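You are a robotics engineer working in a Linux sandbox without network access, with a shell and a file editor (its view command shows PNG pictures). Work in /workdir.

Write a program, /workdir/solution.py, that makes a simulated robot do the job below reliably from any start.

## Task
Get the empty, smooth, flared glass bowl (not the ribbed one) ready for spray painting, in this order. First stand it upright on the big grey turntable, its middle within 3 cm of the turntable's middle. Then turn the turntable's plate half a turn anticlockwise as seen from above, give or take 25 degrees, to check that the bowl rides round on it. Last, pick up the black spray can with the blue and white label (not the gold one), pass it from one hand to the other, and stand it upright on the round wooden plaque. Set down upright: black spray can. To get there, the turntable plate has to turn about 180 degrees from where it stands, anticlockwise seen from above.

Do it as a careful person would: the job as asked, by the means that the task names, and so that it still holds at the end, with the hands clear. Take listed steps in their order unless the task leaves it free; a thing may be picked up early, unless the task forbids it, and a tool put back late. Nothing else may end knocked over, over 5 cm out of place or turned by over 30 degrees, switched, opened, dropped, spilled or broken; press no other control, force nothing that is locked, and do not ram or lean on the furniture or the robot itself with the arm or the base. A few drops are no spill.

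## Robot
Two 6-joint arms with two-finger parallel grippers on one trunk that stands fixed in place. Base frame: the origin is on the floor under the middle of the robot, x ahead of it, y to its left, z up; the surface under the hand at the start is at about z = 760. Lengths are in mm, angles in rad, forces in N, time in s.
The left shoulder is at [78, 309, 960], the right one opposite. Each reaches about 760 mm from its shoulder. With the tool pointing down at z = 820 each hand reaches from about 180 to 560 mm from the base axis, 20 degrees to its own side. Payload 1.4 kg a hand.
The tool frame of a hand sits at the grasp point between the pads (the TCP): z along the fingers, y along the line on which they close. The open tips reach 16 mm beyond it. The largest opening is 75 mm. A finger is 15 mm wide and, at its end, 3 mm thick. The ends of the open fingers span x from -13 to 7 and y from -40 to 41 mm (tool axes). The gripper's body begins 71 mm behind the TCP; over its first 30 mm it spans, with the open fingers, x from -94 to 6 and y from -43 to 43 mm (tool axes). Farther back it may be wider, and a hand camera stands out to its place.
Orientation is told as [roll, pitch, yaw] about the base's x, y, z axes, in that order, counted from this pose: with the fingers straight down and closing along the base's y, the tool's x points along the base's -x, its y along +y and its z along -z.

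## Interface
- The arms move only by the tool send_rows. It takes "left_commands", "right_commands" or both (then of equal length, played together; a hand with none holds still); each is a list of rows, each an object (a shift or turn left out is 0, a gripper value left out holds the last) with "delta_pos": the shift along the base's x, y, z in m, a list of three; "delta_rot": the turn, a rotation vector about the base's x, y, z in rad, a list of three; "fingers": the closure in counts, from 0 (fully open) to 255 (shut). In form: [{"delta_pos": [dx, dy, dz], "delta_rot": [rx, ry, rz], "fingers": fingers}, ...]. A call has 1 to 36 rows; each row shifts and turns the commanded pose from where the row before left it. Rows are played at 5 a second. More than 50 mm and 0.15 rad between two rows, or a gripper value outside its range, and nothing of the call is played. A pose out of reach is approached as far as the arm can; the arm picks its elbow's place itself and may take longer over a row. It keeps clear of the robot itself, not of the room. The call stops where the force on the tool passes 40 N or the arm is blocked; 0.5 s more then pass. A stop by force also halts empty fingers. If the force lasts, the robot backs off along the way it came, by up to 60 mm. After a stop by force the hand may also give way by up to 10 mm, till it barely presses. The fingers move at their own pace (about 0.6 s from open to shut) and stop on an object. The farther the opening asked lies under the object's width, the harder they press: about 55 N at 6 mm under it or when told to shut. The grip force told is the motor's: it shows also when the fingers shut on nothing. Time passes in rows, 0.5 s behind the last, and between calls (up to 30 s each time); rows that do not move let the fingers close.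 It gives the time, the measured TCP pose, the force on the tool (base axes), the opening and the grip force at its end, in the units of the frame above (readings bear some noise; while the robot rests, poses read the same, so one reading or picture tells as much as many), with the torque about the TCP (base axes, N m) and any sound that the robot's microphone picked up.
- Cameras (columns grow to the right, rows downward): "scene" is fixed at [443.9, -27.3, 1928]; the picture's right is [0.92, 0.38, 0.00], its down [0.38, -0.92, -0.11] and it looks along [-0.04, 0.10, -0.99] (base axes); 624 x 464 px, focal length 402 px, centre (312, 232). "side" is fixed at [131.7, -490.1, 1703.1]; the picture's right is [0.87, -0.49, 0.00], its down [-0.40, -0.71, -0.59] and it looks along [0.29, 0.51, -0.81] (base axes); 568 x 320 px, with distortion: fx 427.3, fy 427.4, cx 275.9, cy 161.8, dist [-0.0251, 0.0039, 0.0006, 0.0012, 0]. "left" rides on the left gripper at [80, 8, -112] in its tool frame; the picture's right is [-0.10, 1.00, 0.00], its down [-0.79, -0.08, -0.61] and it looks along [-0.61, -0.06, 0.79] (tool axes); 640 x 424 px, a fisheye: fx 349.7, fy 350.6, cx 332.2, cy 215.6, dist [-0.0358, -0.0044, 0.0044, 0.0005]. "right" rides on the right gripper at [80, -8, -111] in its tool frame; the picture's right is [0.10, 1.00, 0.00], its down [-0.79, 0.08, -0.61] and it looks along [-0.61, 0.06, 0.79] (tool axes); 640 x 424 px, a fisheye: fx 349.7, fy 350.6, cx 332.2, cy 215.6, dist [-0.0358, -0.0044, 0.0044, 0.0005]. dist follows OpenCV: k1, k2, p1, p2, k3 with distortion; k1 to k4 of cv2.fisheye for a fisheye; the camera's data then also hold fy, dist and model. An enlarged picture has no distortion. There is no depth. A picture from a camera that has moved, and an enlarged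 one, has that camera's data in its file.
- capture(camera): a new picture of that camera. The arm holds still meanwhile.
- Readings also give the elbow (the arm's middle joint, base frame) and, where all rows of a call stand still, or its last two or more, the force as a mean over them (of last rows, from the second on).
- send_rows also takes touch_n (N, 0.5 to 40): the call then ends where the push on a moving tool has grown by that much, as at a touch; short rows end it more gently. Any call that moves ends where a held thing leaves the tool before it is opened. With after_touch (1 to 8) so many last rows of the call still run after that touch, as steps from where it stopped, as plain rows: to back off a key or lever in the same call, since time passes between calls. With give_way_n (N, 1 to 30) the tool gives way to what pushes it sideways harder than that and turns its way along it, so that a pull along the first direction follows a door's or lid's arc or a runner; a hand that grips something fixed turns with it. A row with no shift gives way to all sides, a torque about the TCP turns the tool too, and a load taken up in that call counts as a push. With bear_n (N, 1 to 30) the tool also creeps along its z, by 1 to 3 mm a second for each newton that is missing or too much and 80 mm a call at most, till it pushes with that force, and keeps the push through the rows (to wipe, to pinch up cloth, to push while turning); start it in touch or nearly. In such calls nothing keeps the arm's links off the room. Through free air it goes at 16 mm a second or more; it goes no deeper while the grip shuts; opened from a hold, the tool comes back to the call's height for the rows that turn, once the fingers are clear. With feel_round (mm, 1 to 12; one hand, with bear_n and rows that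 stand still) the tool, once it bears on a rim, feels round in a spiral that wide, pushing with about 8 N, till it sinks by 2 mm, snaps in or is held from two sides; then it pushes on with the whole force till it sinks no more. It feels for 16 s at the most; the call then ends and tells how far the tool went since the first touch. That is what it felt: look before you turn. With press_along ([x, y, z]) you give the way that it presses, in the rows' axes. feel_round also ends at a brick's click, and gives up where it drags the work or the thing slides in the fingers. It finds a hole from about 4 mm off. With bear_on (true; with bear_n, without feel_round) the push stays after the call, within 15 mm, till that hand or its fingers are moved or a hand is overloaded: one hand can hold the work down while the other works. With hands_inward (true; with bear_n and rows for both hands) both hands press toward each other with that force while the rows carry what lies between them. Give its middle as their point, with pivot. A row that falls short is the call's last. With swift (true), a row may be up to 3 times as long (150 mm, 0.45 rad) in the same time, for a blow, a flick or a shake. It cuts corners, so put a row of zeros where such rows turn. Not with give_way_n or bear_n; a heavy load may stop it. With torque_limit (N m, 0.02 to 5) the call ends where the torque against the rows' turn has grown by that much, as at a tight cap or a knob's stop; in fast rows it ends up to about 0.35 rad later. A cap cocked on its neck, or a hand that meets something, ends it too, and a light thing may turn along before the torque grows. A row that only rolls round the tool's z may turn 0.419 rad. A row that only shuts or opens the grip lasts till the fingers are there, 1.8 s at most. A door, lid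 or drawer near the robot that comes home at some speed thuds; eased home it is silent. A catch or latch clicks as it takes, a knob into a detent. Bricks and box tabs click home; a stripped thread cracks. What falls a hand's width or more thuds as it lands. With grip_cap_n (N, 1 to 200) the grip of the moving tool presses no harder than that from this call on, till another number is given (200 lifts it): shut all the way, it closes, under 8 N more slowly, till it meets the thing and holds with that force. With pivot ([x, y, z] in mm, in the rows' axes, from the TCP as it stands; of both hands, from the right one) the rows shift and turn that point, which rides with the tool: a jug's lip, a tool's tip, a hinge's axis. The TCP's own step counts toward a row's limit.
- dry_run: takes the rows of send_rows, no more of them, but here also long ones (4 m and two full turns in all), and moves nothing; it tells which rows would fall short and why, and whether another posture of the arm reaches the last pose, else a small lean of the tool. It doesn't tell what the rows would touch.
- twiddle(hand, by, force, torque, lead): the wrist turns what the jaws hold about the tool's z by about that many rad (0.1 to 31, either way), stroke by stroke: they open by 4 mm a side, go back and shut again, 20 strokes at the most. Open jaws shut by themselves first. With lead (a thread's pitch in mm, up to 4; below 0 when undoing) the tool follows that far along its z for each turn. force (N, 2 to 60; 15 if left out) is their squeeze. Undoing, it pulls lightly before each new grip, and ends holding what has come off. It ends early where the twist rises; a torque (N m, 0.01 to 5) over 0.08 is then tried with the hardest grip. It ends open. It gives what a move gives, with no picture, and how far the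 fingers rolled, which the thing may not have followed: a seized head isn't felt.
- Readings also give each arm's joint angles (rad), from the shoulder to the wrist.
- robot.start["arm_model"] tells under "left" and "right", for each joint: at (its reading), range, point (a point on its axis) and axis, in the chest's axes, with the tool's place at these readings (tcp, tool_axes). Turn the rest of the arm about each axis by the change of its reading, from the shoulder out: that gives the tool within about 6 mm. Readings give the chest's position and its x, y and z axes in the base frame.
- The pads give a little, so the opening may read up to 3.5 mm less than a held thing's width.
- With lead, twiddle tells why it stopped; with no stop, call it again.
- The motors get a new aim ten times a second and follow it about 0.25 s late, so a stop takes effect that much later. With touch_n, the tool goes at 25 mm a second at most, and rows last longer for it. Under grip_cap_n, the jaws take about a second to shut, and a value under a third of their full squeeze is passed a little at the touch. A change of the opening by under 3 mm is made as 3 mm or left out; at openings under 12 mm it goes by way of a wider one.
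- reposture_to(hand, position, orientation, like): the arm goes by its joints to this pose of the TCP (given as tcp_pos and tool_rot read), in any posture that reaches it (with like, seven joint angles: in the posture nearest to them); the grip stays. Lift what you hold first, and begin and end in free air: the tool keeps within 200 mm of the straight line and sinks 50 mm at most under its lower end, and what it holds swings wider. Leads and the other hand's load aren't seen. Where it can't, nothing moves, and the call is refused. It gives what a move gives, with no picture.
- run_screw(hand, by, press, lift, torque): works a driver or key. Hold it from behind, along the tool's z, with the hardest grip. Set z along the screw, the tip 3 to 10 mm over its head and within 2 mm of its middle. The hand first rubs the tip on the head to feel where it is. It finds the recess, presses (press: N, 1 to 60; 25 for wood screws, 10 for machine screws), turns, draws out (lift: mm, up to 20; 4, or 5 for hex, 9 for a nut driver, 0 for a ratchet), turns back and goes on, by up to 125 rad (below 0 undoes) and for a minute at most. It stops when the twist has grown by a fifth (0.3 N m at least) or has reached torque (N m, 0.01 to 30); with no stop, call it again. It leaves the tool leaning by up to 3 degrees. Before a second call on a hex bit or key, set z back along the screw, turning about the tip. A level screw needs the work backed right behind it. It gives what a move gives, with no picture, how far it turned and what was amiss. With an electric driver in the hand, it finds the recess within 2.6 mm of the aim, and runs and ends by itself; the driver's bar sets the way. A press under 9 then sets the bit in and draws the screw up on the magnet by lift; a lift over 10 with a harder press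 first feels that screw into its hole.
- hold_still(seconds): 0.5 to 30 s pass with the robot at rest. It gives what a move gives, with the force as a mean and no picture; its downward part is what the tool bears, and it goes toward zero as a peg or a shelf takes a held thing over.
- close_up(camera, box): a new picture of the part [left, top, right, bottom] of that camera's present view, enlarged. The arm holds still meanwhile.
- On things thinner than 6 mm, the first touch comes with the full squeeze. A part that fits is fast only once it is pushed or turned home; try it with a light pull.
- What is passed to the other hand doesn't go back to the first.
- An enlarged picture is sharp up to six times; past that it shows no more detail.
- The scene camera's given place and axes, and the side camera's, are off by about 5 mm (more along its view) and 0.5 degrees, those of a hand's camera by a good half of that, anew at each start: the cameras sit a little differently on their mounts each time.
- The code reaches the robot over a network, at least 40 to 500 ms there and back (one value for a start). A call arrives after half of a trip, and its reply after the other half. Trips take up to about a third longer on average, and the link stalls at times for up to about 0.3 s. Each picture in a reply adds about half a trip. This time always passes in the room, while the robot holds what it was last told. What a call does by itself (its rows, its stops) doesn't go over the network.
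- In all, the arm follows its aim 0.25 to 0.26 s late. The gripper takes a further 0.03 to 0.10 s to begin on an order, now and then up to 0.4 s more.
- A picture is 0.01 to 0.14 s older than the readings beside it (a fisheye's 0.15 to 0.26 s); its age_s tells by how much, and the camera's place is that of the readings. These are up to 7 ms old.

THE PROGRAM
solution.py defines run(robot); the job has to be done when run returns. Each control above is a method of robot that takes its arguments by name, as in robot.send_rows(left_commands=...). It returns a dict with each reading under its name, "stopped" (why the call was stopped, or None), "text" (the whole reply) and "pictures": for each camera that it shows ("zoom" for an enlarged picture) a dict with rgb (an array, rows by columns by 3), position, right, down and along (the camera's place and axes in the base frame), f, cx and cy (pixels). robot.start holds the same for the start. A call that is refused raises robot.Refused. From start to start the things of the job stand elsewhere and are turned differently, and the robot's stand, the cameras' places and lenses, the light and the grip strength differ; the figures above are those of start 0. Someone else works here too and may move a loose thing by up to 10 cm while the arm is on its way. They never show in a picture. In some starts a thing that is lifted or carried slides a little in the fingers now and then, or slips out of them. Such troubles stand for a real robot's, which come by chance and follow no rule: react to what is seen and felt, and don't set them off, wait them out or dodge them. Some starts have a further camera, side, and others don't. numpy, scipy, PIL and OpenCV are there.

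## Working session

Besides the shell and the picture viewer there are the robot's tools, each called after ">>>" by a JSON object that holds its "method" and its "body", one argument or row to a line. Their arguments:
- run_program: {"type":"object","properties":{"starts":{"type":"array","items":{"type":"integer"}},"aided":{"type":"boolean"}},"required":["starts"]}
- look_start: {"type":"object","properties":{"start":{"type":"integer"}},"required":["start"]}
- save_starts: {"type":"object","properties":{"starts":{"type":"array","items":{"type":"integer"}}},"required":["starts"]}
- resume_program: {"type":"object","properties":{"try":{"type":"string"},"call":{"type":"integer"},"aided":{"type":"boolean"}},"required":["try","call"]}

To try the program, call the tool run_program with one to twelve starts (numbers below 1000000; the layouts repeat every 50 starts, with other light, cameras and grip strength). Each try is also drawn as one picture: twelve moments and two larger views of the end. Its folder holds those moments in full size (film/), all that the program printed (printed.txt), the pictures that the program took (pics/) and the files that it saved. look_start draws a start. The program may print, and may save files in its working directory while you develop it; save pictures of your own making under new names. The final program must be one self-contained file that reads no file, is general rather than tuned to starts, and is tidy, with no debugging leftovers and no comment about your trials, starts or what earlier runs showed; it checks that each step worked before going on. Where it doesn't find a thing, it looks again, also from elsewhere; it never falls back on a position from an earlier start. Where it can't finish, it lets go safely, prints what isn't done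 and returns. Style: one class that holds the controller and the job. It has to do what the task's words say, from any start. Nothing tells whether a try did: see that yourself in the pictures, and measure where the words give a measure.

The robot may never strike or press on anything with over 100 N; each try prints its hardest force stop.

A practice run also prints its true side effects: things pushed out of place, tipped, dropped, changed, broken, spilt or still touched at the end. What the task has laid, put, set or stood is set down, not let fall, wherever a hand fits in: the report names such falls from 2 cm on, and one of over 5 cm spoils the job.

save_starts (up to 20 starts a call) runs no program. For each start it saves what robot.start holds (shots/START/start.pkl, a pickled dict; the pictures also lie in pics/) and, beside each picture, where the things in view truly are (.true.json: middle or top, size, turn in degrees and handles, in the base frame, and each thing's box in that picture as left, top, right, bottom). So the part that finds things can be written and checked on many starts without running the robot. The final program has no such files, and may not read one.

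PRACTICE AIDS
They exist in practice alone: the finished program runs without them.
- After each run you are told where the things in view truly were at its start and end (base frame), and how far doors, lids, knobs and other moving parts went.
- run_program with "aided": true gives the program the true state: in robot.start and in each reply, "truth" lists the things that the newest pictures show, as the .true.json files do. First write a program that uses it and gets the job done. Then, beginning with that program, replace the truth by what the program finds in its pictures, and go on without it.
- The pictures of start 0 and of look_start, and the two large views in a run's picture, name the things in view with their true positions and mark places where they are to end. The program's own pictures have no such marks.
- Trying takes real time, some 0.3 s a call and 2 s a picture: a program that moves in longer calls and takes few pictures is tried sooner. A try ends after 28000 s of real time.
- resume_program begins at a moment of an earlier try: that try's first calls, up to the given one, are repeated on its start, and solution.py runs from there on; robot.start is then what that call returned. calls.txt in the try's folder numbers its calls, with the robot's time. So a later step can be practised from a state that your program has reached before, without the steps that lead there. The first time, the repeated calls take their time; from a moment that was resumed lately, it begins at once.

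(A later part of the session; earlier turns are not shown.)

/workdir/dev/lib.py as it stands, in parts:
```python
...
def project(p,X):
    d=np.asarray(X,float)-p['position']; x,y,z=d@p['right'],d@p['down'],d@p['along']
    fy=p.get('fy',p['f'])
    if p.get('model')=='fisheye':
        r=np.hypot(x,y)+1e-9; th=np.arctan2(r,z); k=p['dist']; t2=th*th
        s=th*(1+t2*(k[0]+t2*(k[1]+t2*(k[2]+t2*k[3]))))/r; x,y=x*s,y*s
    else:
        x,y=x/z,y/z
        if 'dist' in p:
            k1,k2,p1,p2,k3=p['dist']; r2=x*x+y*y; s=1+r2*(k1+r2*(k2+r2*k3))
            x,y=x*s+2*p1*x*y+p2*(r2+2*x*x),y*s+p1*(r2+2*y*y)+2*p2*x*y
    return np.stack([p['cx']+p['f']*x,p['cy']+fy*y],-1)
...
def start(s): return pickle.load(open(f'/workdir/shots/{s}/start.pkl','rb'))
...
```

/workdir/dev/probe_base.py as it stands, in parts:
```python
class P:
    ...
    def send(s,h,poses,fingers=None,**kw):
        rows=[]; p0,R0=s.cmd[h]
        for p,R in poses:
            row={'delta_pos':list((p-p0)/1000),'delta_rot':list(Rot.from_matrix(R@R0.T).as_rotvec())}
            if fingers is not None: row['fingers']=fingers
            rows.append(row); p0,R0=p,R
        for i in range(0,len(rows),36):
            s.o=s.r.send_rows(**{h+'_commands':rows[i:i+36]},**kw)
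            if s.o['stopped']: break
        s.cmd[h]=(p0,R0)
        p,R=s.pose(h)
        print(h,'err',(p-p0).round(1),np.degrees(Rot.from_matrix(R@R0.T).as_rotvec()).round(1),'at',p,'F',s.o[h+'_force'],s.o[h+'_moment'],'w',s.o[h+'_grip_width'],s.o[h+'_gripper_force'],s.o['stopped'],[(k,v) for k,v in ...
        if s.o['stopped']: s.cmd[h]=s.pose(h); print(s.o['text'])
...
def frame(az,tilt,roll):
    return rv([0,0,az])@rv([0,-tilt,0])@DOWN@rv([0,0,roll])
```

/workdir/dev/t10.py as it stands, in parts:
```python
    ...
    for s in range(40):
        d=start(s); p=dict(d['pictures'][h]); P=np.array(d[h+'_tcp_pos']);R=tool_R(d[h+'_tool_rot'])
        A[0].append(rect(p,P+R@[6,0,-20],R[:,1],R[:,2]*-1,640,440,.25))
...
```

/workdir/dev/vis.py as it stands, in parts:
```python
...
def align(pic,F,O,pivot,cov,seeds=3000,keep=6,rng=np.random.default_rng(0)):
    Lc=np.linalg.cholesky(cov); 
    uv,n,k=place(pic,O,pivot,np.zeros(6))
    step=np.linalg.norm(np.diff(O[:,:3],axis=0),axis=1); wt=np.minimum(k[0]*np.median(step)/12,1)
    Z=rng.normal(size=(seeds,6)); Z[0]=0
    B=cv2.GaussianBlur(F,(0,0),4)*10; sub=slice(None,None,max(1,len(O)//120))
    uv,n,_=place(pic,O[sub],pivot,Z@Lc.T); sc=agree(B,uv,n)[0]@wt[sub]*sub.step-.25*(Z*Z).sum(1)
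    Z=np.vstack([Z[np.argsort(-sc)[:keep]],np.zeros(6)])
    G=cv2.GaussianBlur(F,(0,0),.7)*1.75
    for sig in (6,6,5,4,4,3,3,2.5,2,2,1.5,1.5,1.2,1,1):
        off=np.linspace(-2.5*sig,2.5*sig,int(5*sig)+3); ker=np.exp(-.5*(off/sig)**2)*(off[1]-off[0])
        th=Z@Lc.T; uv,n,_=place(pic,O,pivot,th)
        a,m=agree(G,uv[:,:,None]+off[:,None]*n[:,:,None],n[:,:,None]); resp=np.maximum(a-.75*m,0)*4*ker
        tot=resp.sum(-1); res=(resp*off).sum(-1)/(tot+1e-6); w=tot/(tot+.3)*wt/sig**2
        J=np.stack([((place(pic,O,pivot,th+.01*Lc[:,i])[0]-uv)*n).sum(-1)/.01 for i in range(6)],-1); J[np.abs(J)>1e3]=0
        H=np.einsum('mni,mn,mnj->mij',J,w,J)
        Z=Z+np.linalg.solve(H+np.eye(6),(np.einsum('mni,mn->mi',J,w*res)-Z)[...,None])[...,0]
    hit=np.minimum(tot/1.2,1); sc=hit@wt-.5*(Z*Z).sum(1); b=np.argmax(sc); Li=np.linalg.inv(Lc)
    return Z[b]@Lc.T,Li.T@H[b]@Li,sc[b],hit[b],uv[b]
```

View /workdir/tmp/m0.png

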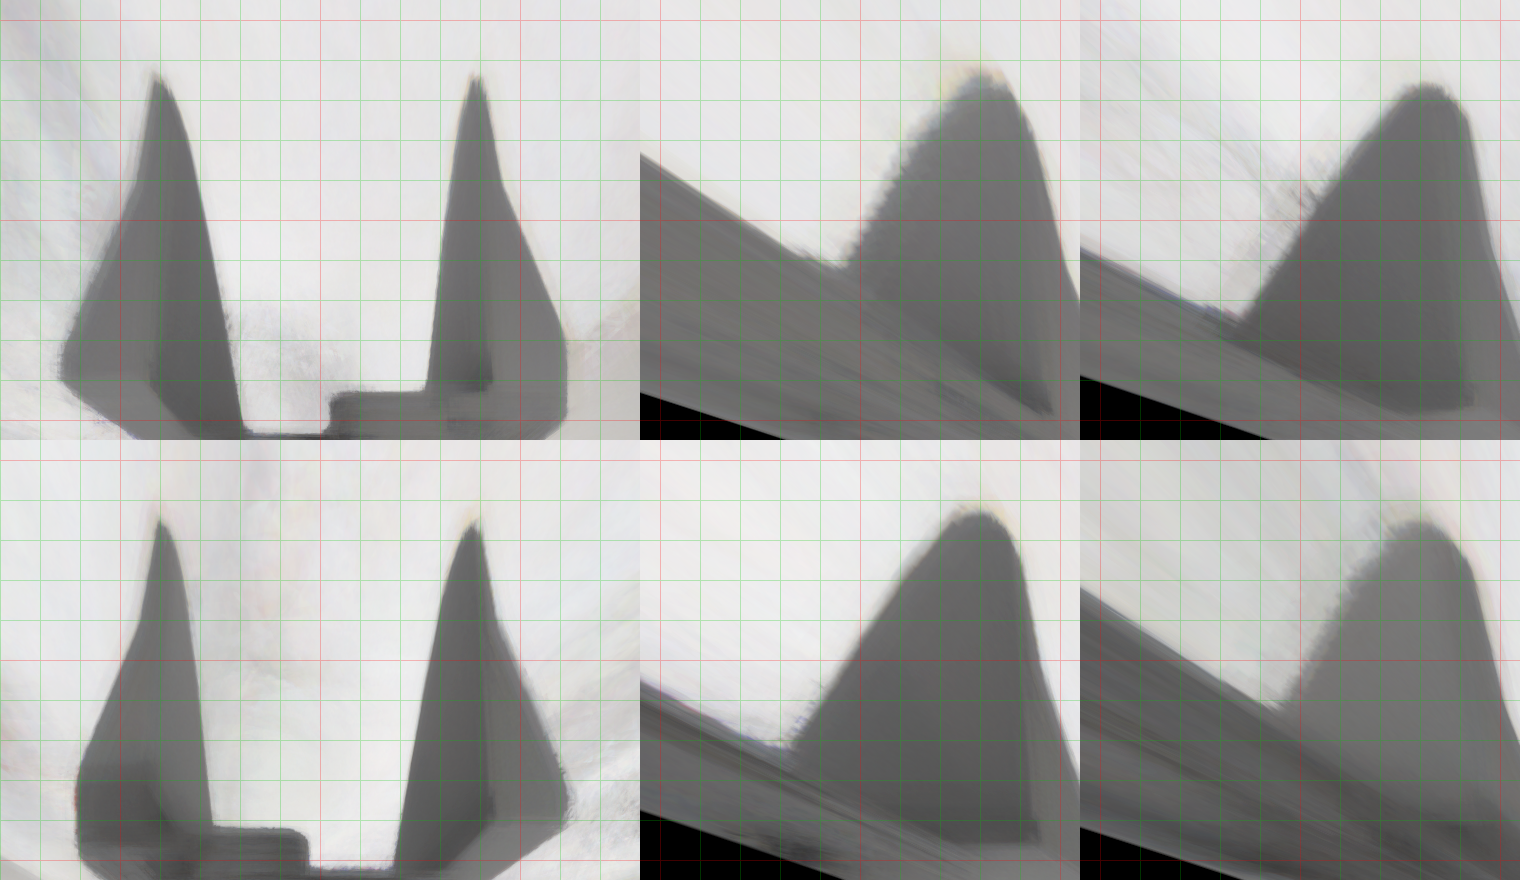

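```bash
mkdir -p /workdir/dev/src; cd /workdir/dev/src; cat > 00_head.py <<'E'
"""Stands the flared glass bowl on the turntable, turns the plate half a turn, then passes the
black spray can from hand to hand and stands it on the wooden plaque.

Lengths are in mm and angles in rad. A pose is a 4 x 4 matrix in the base frame. A thing's pose
has its origin in the middle of its foot and z along its axis.
"""
import itertools

import cv2
import numpy as np
from numpy import pi, radians
from numpy.linalg import inv, norm
from scipy.ndimage import maximum_filter
from scipy.sparse.csgraph import dijkstra
from scipy.spatial.distance import cdist
from scipy.spatial.transform import Rotation

# The robot.
SIDE = {"left": 1.0, "right": -1.0}
OTHER = {"left": "right", "right": "left"}
UPPER_ARM, FOREARM, FOREARM_BEND = 264.0, 252.2, 0.2402
WRIST, HAND, TCP_OFFSET = 73.8, 166.4, 44.1
JOINT_LOW = np.array([-2.58, -1.53, 0.42, -1.536, -1.45, -2.059])
JOINT_HIGH = np.array([2.58, 2.05, 3.05, 1.536, 1.45, 2.059])
SLAB_MIDDLE, SLAB_HALF = np.array([41.5, 0.0, 826.5]), np.array([121.5, 430.0, 33.5])
FINGERS_DOWN = np.diag([-1.0, 1.0, -1.0, 1.0])
OPEN_GAP = 75.0

# The things.
TABLE = 760.0
PLATE_TOP, PLATE_R = 786.0, 119.0
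PLAQUE_TOP, PLAQUE_R = 772.0, 60.0
BOWL_R, BOWL_H, BOWL_LEAN = 88.5, 92.5, radians(38)
RIBBED_R, RIBBED_H = 104.0, 87.0
CAN_R, CAN_H, CAN_SHOULDER, CAN_LABEL = 33.0, 227.0, 171.0, 165.0
HEAD_X, HEAD_Y, HEAD_FOOT = (-31.0, 19.0), 17.0, 211.0

UP = np.array([0.0, 0.0, 1.0])


def unit(v):
    return v / (norm(v, axis=-1, keepdims=True) + 1e-12)


def wrap(angle):
    return (angle + pi) % (2 * pi) - pi


def vec(*parts):
    return np.stack(np.broadcast_arrays(*parts), -1).astype(float)


def pose(place=(0, 0, 0), turn=(0, 0, 0)):
    """Poses from places and rotation vectors."""
    place, turn = np.broadcast_arrays(np.asarray(place, float), np.asarray(turn, float))
    T = np.zeros(place.shape[:-1] + (4, 4))
    T[..., :3, :3] = Rotation.from_rotvec(turn.reshape(-1, 3).copy()).as_matrix().reshape(T[..., :3, :3].shape)
    T[..., :3, 3], T[..., 3, 3] = place, 1
    return T


def spin(angle):
    return pose(turn=vec(0, 0, angle))


def tool(place, heading, tilt, roll):
    """A tool pose that leans from straight down toward a heading and rolls about its fingers."""
    return pose(place) @ spin(heading) @ pose(turn=vec(0, -tilt, 0)) @ FINGERS_DOWN @ spin(roll)


def carry(T, points):
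    """Points given in the frames T, in the base frame."""
    return np.asarray(points, float) @ np.swapaxes(T[..., :3, :3], -1, -2) + T[..., None, :3, 3]


def nudge(T, twist):
    """T shifted by twist[:3] and turned about its own origin by twist[3:], in base axes."""
    twist = np.asarray(twist, float)
    moved = pose(turn=twist[..., 3:]) @ T
    moved[..., :3, 3] = T[..., :3, 3] + twist[..., :3]
    return moved


def between(A, B):
    """The twist that nudges A to B."""
    R = B[..., :3, :3] @ np.swapaxes(A[..., :3, :3], -1, -2)
    turn = Rotation.from_matrix(R.reshape(-1, 3, 3)).as_rotvec().reshape(R.shape[:-1])
    return np.concatenate([B[..., :3, 3] - A[..., :3, 3], turn], -1)


def raised(T, height):
    return pose(vec(0, 0, height)) @ T


def backed(T, distance):
    return T @ pose(vec(0, 0, -distance))


def lean(T):
    return float(np.arccos(np.clip(T[2, 2], -1, 1)))


def heading_of(T):
    return np.arctan2(T[..., 1, 0], T[..., 0, 0])


class Setback(Exception):
    """A step did not go as planned: look again and start it over."""


class Job:
    """The controller and the job."""

    def __init__(self, robot):
        self.robot = robot
        self.now = robot.start
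        self.rng = np.random.default_rng(0)
        self.command = {hand: self.reading(hand) for hand in SIDE}
        self.sightings = {hand: [] for hand in SIDE}
        self.mount = {}
        self.things = {}
        self.held = {hand: None for hand in SIDE}
        self.slab = SLAB_MIDDLE.copy()
        self.clutter = []

E
cat > 10_kin.py <<'E'
    # ------------------------------------------------------------------ the arms

    @staticmethod
    def chain(hand, joints):
        """The tool pose, and a point on each joint's axis with that axis."""
        yaw, shoulder, elbow, pitch, swing, roll = np.moveaxis(np.asarray(joints, float), -1, 0)
        out, across = vec(np.cos(yaw), np.sin(yaw), 0), vec(-np.sin(yaw), np.cos(yaw), 0)

        def link(angle):
            return np.sin(angle)[..., None] * out + np.cos(angle)[..., None] * UP

        base = np.array([60.0, 300 * SIDE[hand], 960.0]) + 0 * out
        at_shoulder = base + 20 * out
        at_elbow = at_shoulder + UPPER_ARM * link(shoulder)
        at_wrist = at_elbow + FOREARM * link(shoulder + elbow - FOREARM_BEND)
        ahead, hinge = link(shoulder + elbow + pitch), link(shoulder + elbow + pitch + pi / 2)
        at_hand = at_wrist + WRIST * ahead
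        z = np.cos(swing)[..., None] * ahead + np.sin(swing)[..., None] * across
        x = np.cos(roll)[..., None] * hinge + np.sin(roll)[..., None] * np.cross(z, hinge)
        T = np.zeros(yaw.shape + (4, 4))
        T[..., :3, :] = np.stack([x, np.cross(z, x), z, at_hand + HAND * z + TCP_OFFSET * x], -1)
        T[..., 3, 3] = 1
        points = np.stack([base, at_shoulder, at_elbow, at_wrist, at_hand, at_hand], -2)
        return T, points, np.stack([UP + 0 * out, across, across, across, -hinge, z], -2)

    @staticmethod
    def joints(hand, T):
        """The joint angles for tool poses; the elbow's is under its range where they are too far."""
        x, z = T[..., :3, 0], T[..., :3, 2]
        centre = T[..., :3, 3] - HAND * z - TCP_OFFSET * x - [60.0, 300 * SIDE[hand], 960.0]
        yaw = np.arctan2(centre[..., 1], centre[..., 0])
        c, s = np.cos(yaw), np.sin(yaw)
        swing = np.arcsin(np.clip(c * z[..., 1] - s * z[..., 0], -1, 1))
        total = (np.arctan2(c * z[..., 0] + s * z[..., 1], z[..., 2]) + 0.5) % (2 * pi) - 0.5
        u = norm(centre[..., :2], axis=-1) - 20 - WRIST * np.sin(total)
        v = centre[..., 2] - WRIST * np.cos(total)
        cosine = (u * u + v * v - UPPER_ARM ** 2 - FOREARM ** 2) / (2 * UPPER_ARM * FOREARM)
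        bend = np.arccos(np.clip(cosine, -1, 1))
        shoulder = np.arctan2(u, v) - np.arctan2(FOREARM * np.sin(bend), UPPER_ARM + FOREARM * np.cos(bend))
        elbow = bend + FOREARM_BEND
        hinge = vec(np.cos(total) * c, np.cos(total) * s, -np.sin(total))
        roll = np.arctan2((x * np.cross(z, hinge)).sum(-1), (x * hinge).sum(-1))
        return vec(yaw, shoulder, elbow, total - shoulder - elbow, swing, roll)

    def reading(self, hand):
        turn = Rotation.from_euler("xyz", self.now[hand + "_tool_rot"]).as_rotvec()
        return pose(self.now[hand + "_tcp_pos"], turn) @ FINGERS_DOWN

    def gap(self, hand):
        return self.now[hand + "_grip_width"]

    def error_basis(self, hand, joints):
        """How joint offsets and a shift of the scene's frame, one sigma each, move the tool."""
        T, points, axes = self.chain(hand, joints)
        by_joint = np.concatenate([np.cross(axes, T[..., None, :3, 3] - points), axes], -1)
        by_joint = np.swapaxes(by_joint, -1, -2) * radians([1.0, 2.5, 3.0, 4.0, 2.0, 2.5])
        by_frame = np.broadcast_to(np.eye(6)[:, :3] * [9, 9, 4], by_joint.shape[:-1] + (3,))
        return np.concatenate([by_joint, by_frame], -1)

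    def error(self, hand, read, with_spread=False):
        """The twist from tool poses as read to the true ones: a Gaussian process over the sightings."""
        joints = self.joints(hand, read).reshape(-1, 6)

        def covariance(a, b):
            shared = np.einsum("aik,bjk->aibj", self.error_basis(hand, a), self.error_basis(hand, b))
            apart = cdist(a * [2, 2, 2, 1, 1, 0.5], b * [2, 2, 2, 1, 1, 0.5], "sqeuclidean")
            local = np.einsum("ab,ij->aibj", np.exp(-apart / 1.5), np.diag([4.0] * 3 + [0.012] * 3) ** 2)
            return (shared + local).reshape(6 * len(a), 6 * len(b))

        twist = np.zeros(joints.size)
        spread = covariance(joints, joints) if with_spread else None
        if self.sightings[hand]:
            seen, twists, noises = map(np.array, zip(*self.sightings[hand]))
            among = covariance(seen, seen)
            for i, noise in enumerate(noises):
                stale = np.diag([2.5] * 3 + [0.006] * 3) ** 2 * (i < len(noises) - 1)
                among[6 * i:6 * i + 6, 6 * i:6 * i + 6] += noise + stale
            cross = covariance(joints, seen)
            twist = cross @ np.linalg.solve(among, twists.ravel())
            if with_spread:
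                spread -= cross @ np.linalg.solve(among, cross.T)
        twist = twist.reshape(read.shape[:-2] + (6,))
        return (twist, spread) if with_spread else twist

    def where(self, hand):
        """The best guess of the tool's true pose."""
        read = self.reading(hand)
        return nudge(read, self.error(hand, read))

    def as_read(self, hand, T):
        """What the readings show when the tool truly is at T."""
        read = T
        for _ in range(2):
            read = nudge(T, -self.error(hand, read))
        return read

    # ------------------------------------------------------------------ room to move

    @staticmethod
    def gripper_balls(gap):
        """The gripper as balls (x, y, z, radius) in the tool frame."""
        finger = np.array([(0, 1.5, 12, 5), (-3, 3, 3, 7), (-1, 5, -9, 7), (-14, 5, -8, 7), (-3, 9, -24, 10),
                           (-18, 9, -22, 10), (-32, 9, -24, 9), (-6, 15, -43, 14), (-28, 15, -42, 14),
                           (-52, 14, -46, 13), (-6, 17, -58, 14), (-32, 17, -58, 14), (-58, 15, -60, 14),
                           (-84, 13, -60, 14)]) + [0, gap / 2, 0, 0]
        palm = [(x, y, -76, 15) for x in (-8, -32, -56, -84) for y in (-33, -11, 11, 33)]
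        body = [(-84, 0, -98, 18)] + [(-44, 0, z, 32) for z in (-105, -135, -165, -190)]
        camera = [(5, 0, -123, 10), (30, 0, -123, 10), (55, 0, -123, 12), (88, 0, -122, 22)]
        return np.vstack([finger, finger * [1, -1, 1, 1], palm, body, camera])

    @staticmethod
    def thing_balls(name):
        """A thing that is carried, as balls in its own frame."""
        if name == "can":
            return np.array([(0, 0, h, CAN_R) for h in (33, 60, 90, 120, 150, 171, 200)])
        turns = np.arange(12) * pi / 6
        return np.vstack([(0, 0, 36, 36), vec(45 * np.cos(turns), 45 * np.sin(turns), 55, 22),
                          vec(73 * np.cos(turns), 73 * np.sin(turns), 80, 20)])

    def balls(self, hand, T, gap=OPEN_GAP, load=None):
        """Middles and radii of the balls that cover an arm at the tool poses T, with its load."""
        _, points, axes = self.chain(hand, self.joints(hand, T))
        shoulder, elbow, wrist, centre = (points[..., i, :] for i in (1, 2, 3, 4))
        above = np.cross(wrist - elbow, axes[..., 2, :]) / FOREARM
        arm = [(centre + 62 * axes[..., 4, :], 44), ((centre + wrist) / 2 + 30 * axes[..., 4, :], 42), (wrist, 46)]
        arm += [(elbow + t * (wrist - elbow) + k * above, r) for t, k, r in
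                ((0, 0, 48), (0.1, 35, 46), (0.3, 40, 38), (0.48, 32, 36), (0.66, 22, 36), (0.84, 10, 38))]
        arm += [(shoulder + t * (elbow - shoulder), 38) for t in (0.15, 0.35, 0.55, 0.75)]
        local = self.gripper_balls(gap)
        if load:
            thing = self.thing_balls(load[0])
            local = np.vstack([local, np.c_[carry(load[1], thing[:, :3]), thing[:, 3]]])
        middles = np.concatenate([carry(T, local[:, :3]), np.stack([p for p, _ in arm], -2)], -2)
        return middles, np.r_[local[:, 3], [r for _, r in arm]]

    def posts(self, ignore=()):
        """What stands on the table, as upright cylinders (x, y, radius, bottom, top)."""
        shapes = {"plate": [(PLATE_R + 1, -26, 0)], "plaque": [(PLAQUE_R, 0, 12)],
                  "bowl": [(52, 0, 32), (68, 32, 62), (80, 62, 80), (91, 80, 94)],
                  "ribbed": [(85, 0, 40), (RIBBED_R + 4, 40, 90)], "can": [(CAN_R, 0, CAN_H)]}
        posts = list(self.clutter)
        carried = [load[0] for load in self.held.values() if load]
        for name, T in self.things.items():
            if name in ignore or name in carried:
                continue
            if name == "can" and lean(T) > 0.5:
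                posts += [(x, y, CAN_R + 3, TABLE, z + CAN_R) for x, y, z in carry(T, self.thing_balls(name)[:, :3])]
            else:
                posts += [(T[0, 3], T[1, 3], r, T[2, 3] + low, T[2, 3] + high) for r, low, high in shapes[name]]
        return posts

    def clearance(self, middles, radii, ignore=()):
        """How far balls are from the table, the robot's stand and the things on the table."""
        x, y, z = np.moveaxis(middles, -1, 0)
        apart = np.minimum(norm(np.maximum(np.abs(middles - self.slab) - SLAB_HALF, 0), axis=-1), np.hypot(x, y) - 50)
        if "table" not in ignore:
            apart = np.minimum(apart, z - TABLE)
        for px, py, r, low, high in self.posts(ignore):
            out, over = np.hypot(x - px, y - py) - r, np.maximum(z - high, low - z)
            apart = np.minimum(apart, np.hypot(np.maximum(out, 0), np.maximum(over, 0)))
        return (apart - radii).min(-1)

    def room(self, hand, T, gap=OPEN_GAP, load=None, ignore=()):
        """The room (mm) that tool poses leave to obstacles, the other arm and the joints' ends."""
        flat = T.reshape(-1, 4, 4)
        room = np.full(len(flat), -50.0)
        joints = self.joints(hand, flat)
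        near = np.minimum(joints - JOINT_LOW, JOINT_HIGH - joints).min(-1) > -0.15
        if near.any():
            joints = self.joints(hand, self.as_read(hand, flat[near]))
            middles, radii = self.balls(hand, flat[near], gap, load)
            found = np.minimum(200 * np.minimum(joints - JOINT_LOW, JOINT_HIGH - joints).min(-1),
                               self.clearance(middles, radii, ignore))
            camera = len(self.gripper_balls(gap)) - 1
            own = norm(middles[:, -7:] - middles[:, camera, None], axis=-1) - radii[-7:] - radii[camera]
            found = np.minimum(found, own.min(-1))
            if "arm" not in ignore:
                other = OTHER[hand]
                theirs, sizes = self.balls(other, self.where(other), self.gap(other),
                                           None if "load" in ignore else self.held[other])
                apart = (cdist(middles.reshape(-1, 3), theirs) - sizes).min(-1).reshape(len(middles), -1)
                found = np.minimum(found, (apart - radii).min(-1))
            room[near] = found
        return room.reshape(T.shape[:-2])

    def route(self, hand, start, goal, poses_of, scale, bounds, want, **room):
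        """Tool poses along a clear way between two parameter vectors, or None (a lazy roadmap)."""
        ends = np.array([start, goal])
        at_ends = self.room(hand, poses_of(ends), **room)

        def leg(a, b):
            return np.linspace(a, b, int(norm((b - a) * scale) / 14) + 2)

        def clear(points):
            need = np.minimum((at_ends - 3 + 0.2 * cdist(points * scale, ends * scale)).min(-1), want)
            return self.room(hand, poses_of(points), **room) >= need

        if clear(leg(*ends)).all():
            return poses_of(leg(*ends))
        width = self.rng.choice([30, 70, 140, 250], (700, 1)) / scale
        share = np.clip(self.rng.uniform(-0.3, 1.3, (700, 1)), 0, 1)
        nodes = np.clip(start + share * (goal - start) + width * self.rng.normal(size=width.shape), *bounds)
        nodes = np.vstack([ends, nodes[clear(nodes)][:220]])
        length = cdist(nodes * scale, nodes * scale)
        cost, checked = length + length ** 2 / 1500 + 40, set()
        cost[0, 1] = cost[1, 0] = np.inf
        for _ in range(400):
            before = dijkstra(cost, indices=1, return_predecessors=True)[1]
            if before[0] < 0:
                break
            way = [0]
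            while way[-1] != 1:
                way.append(before[way[-1]])
            for a, b in zip(way, way[1:]):
                if (a, b) not in checked and not clear(leg(nodes[a], nodes[b])).all():
                    cost[a, b] = cost[b, a] = np.inf
                    break
                checked.add((a, b))
            else:
                return poses_of(np.vstack([leg(nodes[a], nodes[b]) for a, b in zip(way, way[1:])]))
        return None

    def free_route(self, hand, start, goal, want=28, **room):
        """A way between two tool poses, laid out in the joints' space."""
        return self.route(hand, self.joints(hand, start), self.joints(hand, goal), lambda q: self.chain(hand, q)[0],
                          np.array([450.0, 450, 350, 220, 200, 110]), (JOINT_LOW, JOINT_HIGH), want, **room)

    def level_route(self, hand, load, start, goal, want=20, **room):
        """A way between two tool poses along which the load is only shifted and turned about the vertical."""
        first, last = start @ load[1], goal @ load[1]
        turn = wrap(heading_of(last) - heading_of(first))
        low = min(first[2, 3], last[2, 3])

        def poses_of(q):
            return pose(q[..., :3]) @ spin(q[..., 3]) @ pose(-first[:3, 3]) @ start

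        for angle in (turn, turn - np.copysign(2 * pi, turn))[:1 + (abs(turn) > 1.8)]:
            way = self.route(hand, np.r_[first[:3, 3], 0], np.r_[last[:3, 3], angle], poses_of,
                             np.array([1.0, 1, 2.5, 170]), ([150, -800, low, -7], [900, 800, low + 220, 7]), want,
                             load=load, **room)
            if way is not None:
                return way
        return None

E
cat > 20_move.py <<'E'
    # ------------------------------------------------------------------ moving

    def send(self, hand, targets, fingers=None, **options):
        """Plays commanded poses as rows. Returns why it ended early, or None."""
        targets = np.concatenate([self.command[hand][None], targets])
        rows = [{"delta_pos": (step[:3] / 1000).tolist(), "delta_rot": step[3:].tolist()}
                for step in between(targets[:-1], targets[1:])]
        if fingers is not None:
            rows[0]["fingers"] = int(fingers)
        for first in range(0, len(rows), 36):
            try:
                self.now = self.robot.send_rows(**{hand + "_commands": rows[first:first + 36]}, **options)
            except self.robot.Refused as refusal:
                raise Setback(f"a move was refused: {refusal}") from None
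            short = [key for key in self.now if "out of reach" in key]
            if self.now["stopped"] or short:
                self.command[hand] = self.reading(hand)
                return self.now["stopped"] or short[0]
            self.command[hand] = targets[min(first + 36, len(rows))]
        return None

    @staticmethod
    def paced(way, speed):
        """The poses of a way, spaced evenly at so many mm a row, with a soft start and end."""
        steps = between(way[:-1], way[1:])
        size = np.maximum(norm(steps[:, :3], axis=-1), 300 * norm(steps[:, 3:], axis=-1)) + 1e-6
        along = np.r_[0, np.cumsum(size)]
        count = int(along[-1] / speed) + 1
        shares = np.r_[0.35, 0.7, np.ones(count), 0.6, 0.25] if count > 2 else np.ones(count)
        marks = np.cumsum(shares) / shares.sum() * along[-1]
        i = np.clip(np.searchsorted(along, marks) - 1, 0, len(size) - 1)
        return nudge(way[i], steps[i] * ((marks - along[i]) / size[i])[:, None])

    def follow(self, hand, way, speed):
        """Moves the tool along true poses that begin about where it is."""
        if way is None:
            raise Setback(f"no clear way for the {hand} arm")
        targets = self.paced(self.as_read(hand, way), speed)
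        lead = between(self.as_read(hand, way[0]), self.command[hand])
        fade = np.linspace(1, 0, min(len(targets), 6) + 1)[1:]
        targets[:len(fade)] = nudge(targets[:len(fade)], fade[:, None] * lead)
        stopped = self.send(hand, targets)
        if stopped:
            raise Setback(f"the {hand} arm was stopped: {stopped}")

    def travel(self, hand, goal, speed=36, **room):
        way = self.free_route(hand, self.where(hand), goal, gap=self.gap(hand), load=self.held[hand], **room)
        self.follow(hand, way, speed)

    def glide(self, hand, goal, speed, **options):
        """Moves the tool straight to a true pose, keeping the command's lead over the arm."""
        twist = between(self.reading(hand), self.as_read(hand, goal))
        way = nudge(self.command[hand], np.linspace(0, 1, 12)[:, None] * twist)
        return self.send(hand, self.paced(way, speed), **options)

    def settle(self, hand, goal, speed=10, within=2.0, tries=3):
        """Glides to a true pose and makes up for what the joints' friction holds back."""
        for _ in range(tries):
            miss = between(self.where(hand), goal)
            if norm(miss[:3]) < within and norm(miss[3:]) < within / 100:
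                return
            stopped = self.glide(hand, goal, speed)
            if stopped:
                raise Setback(f"the {hand} arm was stopped: {stopped}")

    def pause(self, hand, rows=2, **options):
        return self.send(hand, np.repeat(self.command[hand][None], rows, 0), **options)

    def set_gap(self, hand, gap):
        self.pause(hand, 4, fingers=round(255 * (1 - gap / OPEN_GAP)))

    def park(self, hand):
        """Folds an arm out to its side, clear of the table and of the scene camera's view."""
        goal = self.chain(hand, [1.25 * SIDE[hand], -0.35, 1.65, 1.25, 0, 0])[0]
        if norm(self.where(hand)[:3, 3] - goal[:3, 3]) > 40:
            self.travel(hand, goal)

E
cat > 30_vision.py <<'E'
    # ------------------------------------------------------------------ pictures

    @staticmethod
    def picture(raw, camera=None):
        """A picture with its camera's pose (x to the right, y down, z along the view)."""
        if camera is None:
            camera = np.eye(4)
            camera[:3] = np.array([raw["right"], raw["down"], raw["along"], raw["position"]]).T
            camera[:3, :3] = Rotation.from_matrix(camera[:3, :3]).as_matrix()
        return {**raw, "camera": camera, "eye": camera[:3, 3]}

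    @staticmethod
    def project(pic, points):
        x, y, z = np.moveaxis((points - pic["eye"]) @ pic["camera"][:3, :3], -1, 0)
        if pic.get("model") == "fisheye":
            r = np.hypot(x, y) + 1e-9
            angle = np.minimum(np.arctan2(r, z), 1.45)
            k = angle * np.polyval(np.r_[pic["dist"][::-1], 1], angle * angle) / r
        else:
            k = 1 / np.maximum(z, 1.0)
        return vec(pic["cx"] + pic["f"] * k * x, pic["cy"] + pic.get("fy", pic["f"]) * k * y)

    @staticmethod
    def sample(image, pixels, outside=0.0):
        """An image's values at pixel places."""
        flat = (pixels - 0.5).astype(np.float32).reshape(-1, 2)
        padded = np.resize(flat, (len(flat) // 1024 + 1, 1024, 2))
        values = cv2.remap(image, padded, None, cv2.INTER_LINEAR, borderValue=(outside,) * 4)
        return values.reshape((-1,) + image.shape[2:])[:len(flat)].reshape(pixels.shape[:-1] + image.shape[2:])

    @staticmethod
    def edges(rgb, hidden=None):
        """Thin edges, weak and strong alike, as unit vectors of twice their direction."""
        r, g, b = np.moveaxis(cv2.GaussianBlur(rgb.astype(np.float32), (0, 0), 1.0), -1, 0)
        channels = np.dstack([22 * np.sqrt((r + g + b) / 3 + 8), 1.2 * (r - b), 1.2 * g - 0.6 * (r + b)])
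        gx, gy = (cv2.Sobel(channels, cv2.CV_32F, i, 1 - i) / 8 for i in (1, 0))
        c, s = (gx * gx - gy * gy).sum(-1), 2 * (gx * gy).sum(-1)
        energy, angle = np.hypot(c, s) + 1e-6, np.arctan2(s, c) / 2
        v, u = np.indices(energy.shape, dtype=np.float32)
        ahead, behind = (cv2.remap(energy, u + k * np.cos(angle), v + k * np.sin(angle), cv2.INTER_LINEAR,
                                   borderMode=cv2.BORDER_REPLICATE) for k in (1, -1))
        weight = ((energy >= ahead) & (energy > behind)) / (energy + max(1.0, 6 * np.percentile(energy, 40)))
        if hidden is not None:
            weight[hidden] = 0
        return np.dstack([weight * c, weight * s]).astype(np.float32)

    # An outline has a row for each point: its place, its tangent and a sideways offset in the view.

    @staticmethod
    def ring(radius, height, count, offset=0.0):
        turns = np.arange(count) * 2 * pi / count
        c, s = np.cos(turns), np.sin(turns)
        return vec(radius * c, radius * s, height, -s, c, 0, offset)

    @staticmethod
    def polyline(corners, spacing):
        parts = []
        for a, b in zip(np.array(corners, float), np.array(corners[1:], float)):
            count = int(norm(b - a) / spacing) + 1
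            shares = (np.arange(count)[:, None] + 0.5) / count
            parts.append(np.c_[a + shares * (b - a), np.tile(np.r_[unit(b - a), 0], (count, 1))])
        return np.vstack(parts)

    def outline(self, name, T, eye):
        """The edges that a thing at the pose T shows to an eye."""
        eye = carry(inv(T), [eye])[0]

        def facing(ring, least=0.0):
            return ring[(unit(ring[:, :3] * [1, 1, 0]) * unit(eye - ring[:, :3])).sum(-1) > least]

        if name == "plate":
            parts = [self.ring(PLATE_R - 0.5, 0, 110), facing(self.ring(PLATE_R + 1, -9, 110), 0.15)]
        elif name == "plaque":
            parts = [self.ring(PLAQUE_R - 8, 12, 50), facing(self.ring(PLAQUE_R, 3, 60), -0.45)]
        elif name in ("bowl", "ribbed"):
            size = (BOWL_R, BOWL_H) if name == "bowl" else (RIBBED_R, RIBBED_H)
            parts = [self.ring(*size, 100, offset) for offset in (-1.5, 1.5)]
        else:
            parts = [facing(self.ring(CAN_R, height, 50), 0.08) for height in (2, CAN_LABEL)]
            view = eye - CAN_SHOULDER * UP
            sine = min(CAN_R / norm(view), 0.99)
            ball = self.ring(CAN_R * np.sqrt(1 - sine ** 2), CAN_R * sine, 50)
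            ball = self.moved(ball, tool(CAN_SHOULDER * UP, np.arctan2(view[1], view[0]), np.arccos(-unit(view)[2]), 0))
            parts.append(ball[(ball[:, 2] > CAN_SHOULDER) & (ball[:, 2] < CAN_SHOULDER + 26)])
            if norm(eye[:2]) > CAN_R + 2:
                for turn in np.arctan2(eye[1], eye[0]) + np.array([-1, 1]) * np.arccos(CAN_R / norm(eye[:2])):
                    side = CAN_R * vec(np.cos(turn), np.sin(turn), 0)
                    parts.append(self.polyline([side + 5 * UP, side + CAN_SHOULDER * UP], 5))
            corners = np.array([(HEAD_X[i], HEAD_Y * j, 0) for i, j in ((0, -1), (1, -1), (1, 1), (0, 1), (0, -1))])
            for a, b in zip(corners, corners[1:]):
                seen = np.cross(b - a, UP) @ (eye - a) > 0
                for height, shown in ((CAN_H - 1, eye[2] > CAN_H or seen), (HEAD_FOOT, eye[2] < HEAD_FOOT or seen)):
                    if shown:
                        parts.append(self.polyline([a + height * UP, b + height * UP], 3))
        return self.moved(np.vstack(parts), T)

    @staticmethod
    def moved(outline, T):
        return np.c_[carry(T, outline[:, :3]), outline[:, 3:6] @ T[:3, :3].T, outline[:, 6]]

    def drawn(self, pic, outline, pivot, twists):
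        """Pixels, normals and pixels per mm of an outline that is moved about a pivot by each twist."""
        T = pose(pivot + twists[:, :3], twists[:, 3:])
        points = carry(T, outline[:, :3] - pivot)
        pixels = self.project(pic, points)
        tangent = self.project(pic, carry(T, outline[:, :3] + outline[:, 3:6] - pivot)) - pixels
        normal = unit(tangent)[..., ::-1] * [1, -1]
        pixels += normal * (outline[:, 6] * pic["f"] / norm(points - pic["eye"], axis=-1))[..., None]
        return pixels, normal, norm(tangent, axis=-1)

    def agreement(self, field, pixels, normal):
        """How well the edges at these pixels run across the normals, and how strong they are."""
        c, s = np.moveaxis(self.sample(field, pixels), -1, 0)
        nx, ny = np.moveaxis(normal, -1, 0)
        return c * (nx * nx - ny * ny) + 2 * s * nx * ny, np.hypot(c, s)

    def align(self, pic, outline, pivot, spread, seeds=1500):
        """Lays an outline on a picture's edges by a twist about a pivot, of this prior covariance.

        Returns the twist, its information matrix, and for each point whether it found an edge
        (nan where it is out of sight)."""
        root = np.linalg.cholesky(spread)
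        spacing = np.median(norm(np.diff(outline[:, :3], axis=0), axis=1))
        weight = np.minimum(self.drawn(pic, outline, pivot, np.zeros((1, 6)))[2][0] * spacing / 12, 1)
        every = max(1, len(outline) // 130)
        z = self.rng.normal(size=(seeds, 6))
        pixels, normal, _ = self.drawn(pic, outline[::every], pivot, z @ root.T)
        broad = self.agreement(10 * cv2.GaussianBlur(pic["edges"], (0, 0), 4), pixels, normal)[0]
        z = np.vstack([z[np.argsort(0.25 * (z * z).sum(1) - every * broad @ weight[::every])[:6]], np.zeros(6)])
        fine = 1.75 * cv2.GaussianBlur(pic["edges"], (0, 0), 0.7)
        for reach in (6, 5, 4, 4, 3, 3, 2.5, 2, 2, 1.5, 1.5, 1.2, 1.2):
            offsets, step = np.linspace(-2.5 * reach, 2.5 * reach, int(5 * reach) + 3, retstep=True)
            pixels, normal, _ = self.drawn(pic, outline, pivot, z @ root.T)
            across, strength = self.agreement(fine, pixels[:, :, None] + offsets[:, None] * normal[:, :, None],
                                              normal[:, :, None])
            response = 4 * np.maximum(across - 0.75 * strength, 0) * np.exp(-0.5 * (offsets / reach) ** 2) * step
            total = response.sum(-1)
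            trust = total / (total + 0.3) * weight / reach ** 2
            slopes = np.stack([((self.drawn(pic, outline, pivot, z @ root.T + 0.01 * column)[0] - pixels)
                                * normal).sum(-1) / 0.01 for column in root.T], -1)
            information = np.einsum("mni,mn,mnj->mij", slopes, trust, slopes)
            pull = np.einsum("mni,mn->mi", slopes, trust * (response @ offsets) / (total + 1e-6)) - z
            z = z + np.linalg.solve(information + np.eye(6), pull[..., None])[..., 0]
        found = np.minimum(total / 0.9, 1)
        best = np.argmax(found @ weight - 0.5 * (z * z).sum(1))
        shown = self.sample((~pic["hidden"]).astype(np.float32), pixels[best]) > 0.9
        return z[best] @ root.T, inv(root).T @ information[best] @ inv(root), np.where(shown, found[best], np.nan)

    @staticmethod
    def support(found):
        """The share of an outline's visible points that lie on edges; 0 when too few are visible."""
        shown = ~np.isnan(found)
        return float(found[shown].mean()) if shown.sum() >= max(12, 0.15 * len(found)) else 0.0

    # ------------------------------------------------------------------ the hand cameras

    def fit_mount(self, hand, raw):
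        """Finds how a hand's camera sits on its mount from the open fingers in its picture."""
        pic = self.picture(raw, inv(self.reading(hand)) @ self.picture(raw)["camera"])
        pic["edges"], pic["hidden"] = self.edges(raw["rgb"]), np.zeros(raw["rgb"].shape[:2], bool)
        finger = np.array([(-33, 37.5, -24), (-15, 37.5, 1), (-2, 37.5, 15), (6, 40, 15), (6, 45, -10), (6, 61, -48)])
        outline = np.vstack([self.polyline(finger * [1, side, 1], 2.5) for side in (1, -1)])
        twist, _, found = self.align(pic, outline, pic["eye"], np.diag([2.0] * 3 + [0.004] * 3) ** 2, 300)
        self.mount[hand] = nudge(pic["camera"], -twist * (self.support(found) > 0.4))

    def hand_picture(self, hand):
        """A new picture from a hand's camera, with the hand's own gripper masked."""
        self.pause(hand, 1)
        T = self.where(hand)
        pic = self.picture(self.robot.capture(camera=hand)["pictures"][hand], T @ self.mount[hand])
        g = self.gap(hand) / 2
        finger = np.array([(6, g, 16), (-6, g, 16), (6, g + 3, 16), (6, g + 10, -20), (6, g + 26, -50),
                           (6, g + 26, -70), (6, g, -70), (-50, g, -40), (-97, g, -55), (-97, g + 26, -60)])
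        palm = list(itertools.product((8, -97), (-48, 0, 48), (-62, -90)))
        own = np.zeros(pic["rgb"].shape[:2], np.uint8)
        for part in (finger, finger * [1, -1, 1], palm):
            cv2.fillConvexPoly(own, cv2.convexHull(self.project(pic, carry(T, part)).astype(np.int32)), 1)
        grey = pic["rgb"].mean(-1)
        dark = (cv2.dilate(own, np.ones((13, 13))) > 0) & (grey < 1.6 * np.median(grey[own > 0]) + 25)
        lens = norm(np.moveaxis(np.indices(grey.shape), 0, -1) - [pic["cy"], pic["cx"]], axis=-1) > 340
        pic["hidden"] = (cv2.dilate((own | dark).astype(np.uint8), np.ones((7, 7))) > 0) | lens
        pic["edges"] = self.edges(pic["rgb"], pic["hidden"])
        pic["tool"] = T
        return pic

    def sight(self, hand, focus=None, pic=None):
        """Corrects a hand's pose by the things that its camera shows, and most by the focus.

        Returns how well the focus, or else everything, was found where it is thought to be."""
        pic = pic or self.hand_picture(hand)
        T, read = pic["tool"], self.reading(hand)
        carried = [load[0] for load in self.held.values() if load]
        names = [name for name in ("plate", "plaque", "bowl", "can")
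                 if name in self.things and (name == focus or name not in carried)]
        parts = {name: self.outline(name, self.things[name], pic["eye"]) for name in names}
        spread = self.error(hand, read, True)[1] + np.diag([3.0] * 3 + [0.008] * 3) ** 2
        twist, information, found = self.align(pic, np.vstack(list(parts.values())), T[:3, 3], 1.5 * spread)
        noise = inv(information + np.diag([0.02] * 3 + [5.0] * 3) ** 2)
        better = nudge(T, -twist)
        if focus:
            pic = {**self.picture(pic, better @ self.mount[hand])}
            loose = inv(inv(noise) + inv(spread)) + np.diag([5.0] * 3 + [0.012] * 3) ** 2
            twist, information, found = self.align(pic, self.outline(focus, self.things[focus], pic["eye"]),
                                                   better[:3, 3], loose, 300)
            noise = inv(information + inv(noise + np.diag([5.0] * 3 + [0.012] * 3) ** 2))
            better = nudge(better, -twist)
        support = self.support(found)
        if support > 0.3:
            noise += np.diag([0.7 if focus else 2.0] * 3 + [0.005] * 3) ** 2
            self.sightings[hand].append((self.joints(hand, read), between(read, better), noise))
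        return support

    def sight_load(self, hand, pic=None):
        """Measures how the held thing sits in the hand. Returns how well it was found."""
        pic = pic or self.hand_picture(hand)
        T, (name, seat) = pic["tool"], self.held[hand]
        for spread in ([5.0] * 3 + [0.09] * 3, [2.0] * 3 + [0.02] * 3):
            twist, _, found = self.align(pic, self.outline(name, T @ seat, pic["eye"]), T[:3, 3], np.diag(spread) ** 2)
            seat = inv(T) @ nudge(T, twist) @ seat
        support = self.support(found)
        if support > 0.3:
            self.held[hand] = (name, seat)
        return support

    def calibrate(self, hand):
        """Lets a hand look over the table from two postures, to learn its joints' offsets."""
        marks = np.array([self.things[name][:3, 3] for name in ("plate", "plaque", "bowl", "can")])
        joints = self.rng.uniform([-1.4, -0.4, 0.8, -0.5, -0.7, -1.6], [1.4, 1.0, 2.4, 1.4, 0.7, 1.6], (6000, 6))
        T = self.chain(hand, joints)[0]
        x, y, z = np.moveaxis(carry(inv(T @ self.mount[hand]), marks), -1, 0)
        shown = (z > 120) & (np.abs(x) < 0.75 * z) & (y < -0.05 * z) & (y > -0.55 * z)
        steep = np.clip(-unit(marks - T[:, None, :3, 3])[..., 2], 0, 0.7)
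        worth = (shown * steep * np.minimum(450 / norm(vec(x, y, z), axis=-1), 1.2)) @ [1.5, 1, 1.2, 0.8]
        for _ in range(2):
            best = np.argsort(-worth)[:200]
            best = best[self.room(hand, T[best]) > 60]
            if not len(best):
                return
            self.travel(hand, T[best[0]], want=45)
            self.sight(hand)
            worth = worth * np.minimum(norm(joints - joints[best[0]], axis=1) / 1.2, 1)

E
cd ..; cat > t11.py <<'E'
import sys,glob,pickle,numpy as np
exec(''.join(open(f).read() for f in sorted(glob.glob('/workdir/dev/src/[0-3]*.py'))))
import lib
np.set_printoptions(precision=1,suppress=True,linewidth=200)
class R: pass
for h in SIDE:
    o=[]
    for s in range(40):
        r=R(); r.start=lib.start(s); j=Job(r); raw=r.start['pictures'][h]
        j.fit_mount(h,raw); m0=inv(j.reading(h))@j.picture(raw)['camera']
        o.append((j.mount[h]@inv(m0))[:3,3])
    o=np.array(o); print(h,o.mean(0),o.std(0),(norm(o,axis=1)==0).sum())
E
python3 t11.py
```

```text
left [-0.3 -0.1 -0.1] [2.5 1.9 2.3] 0
right [ 1.1  0.2 -1.8] [2.5 1.8 2.1] 0
```

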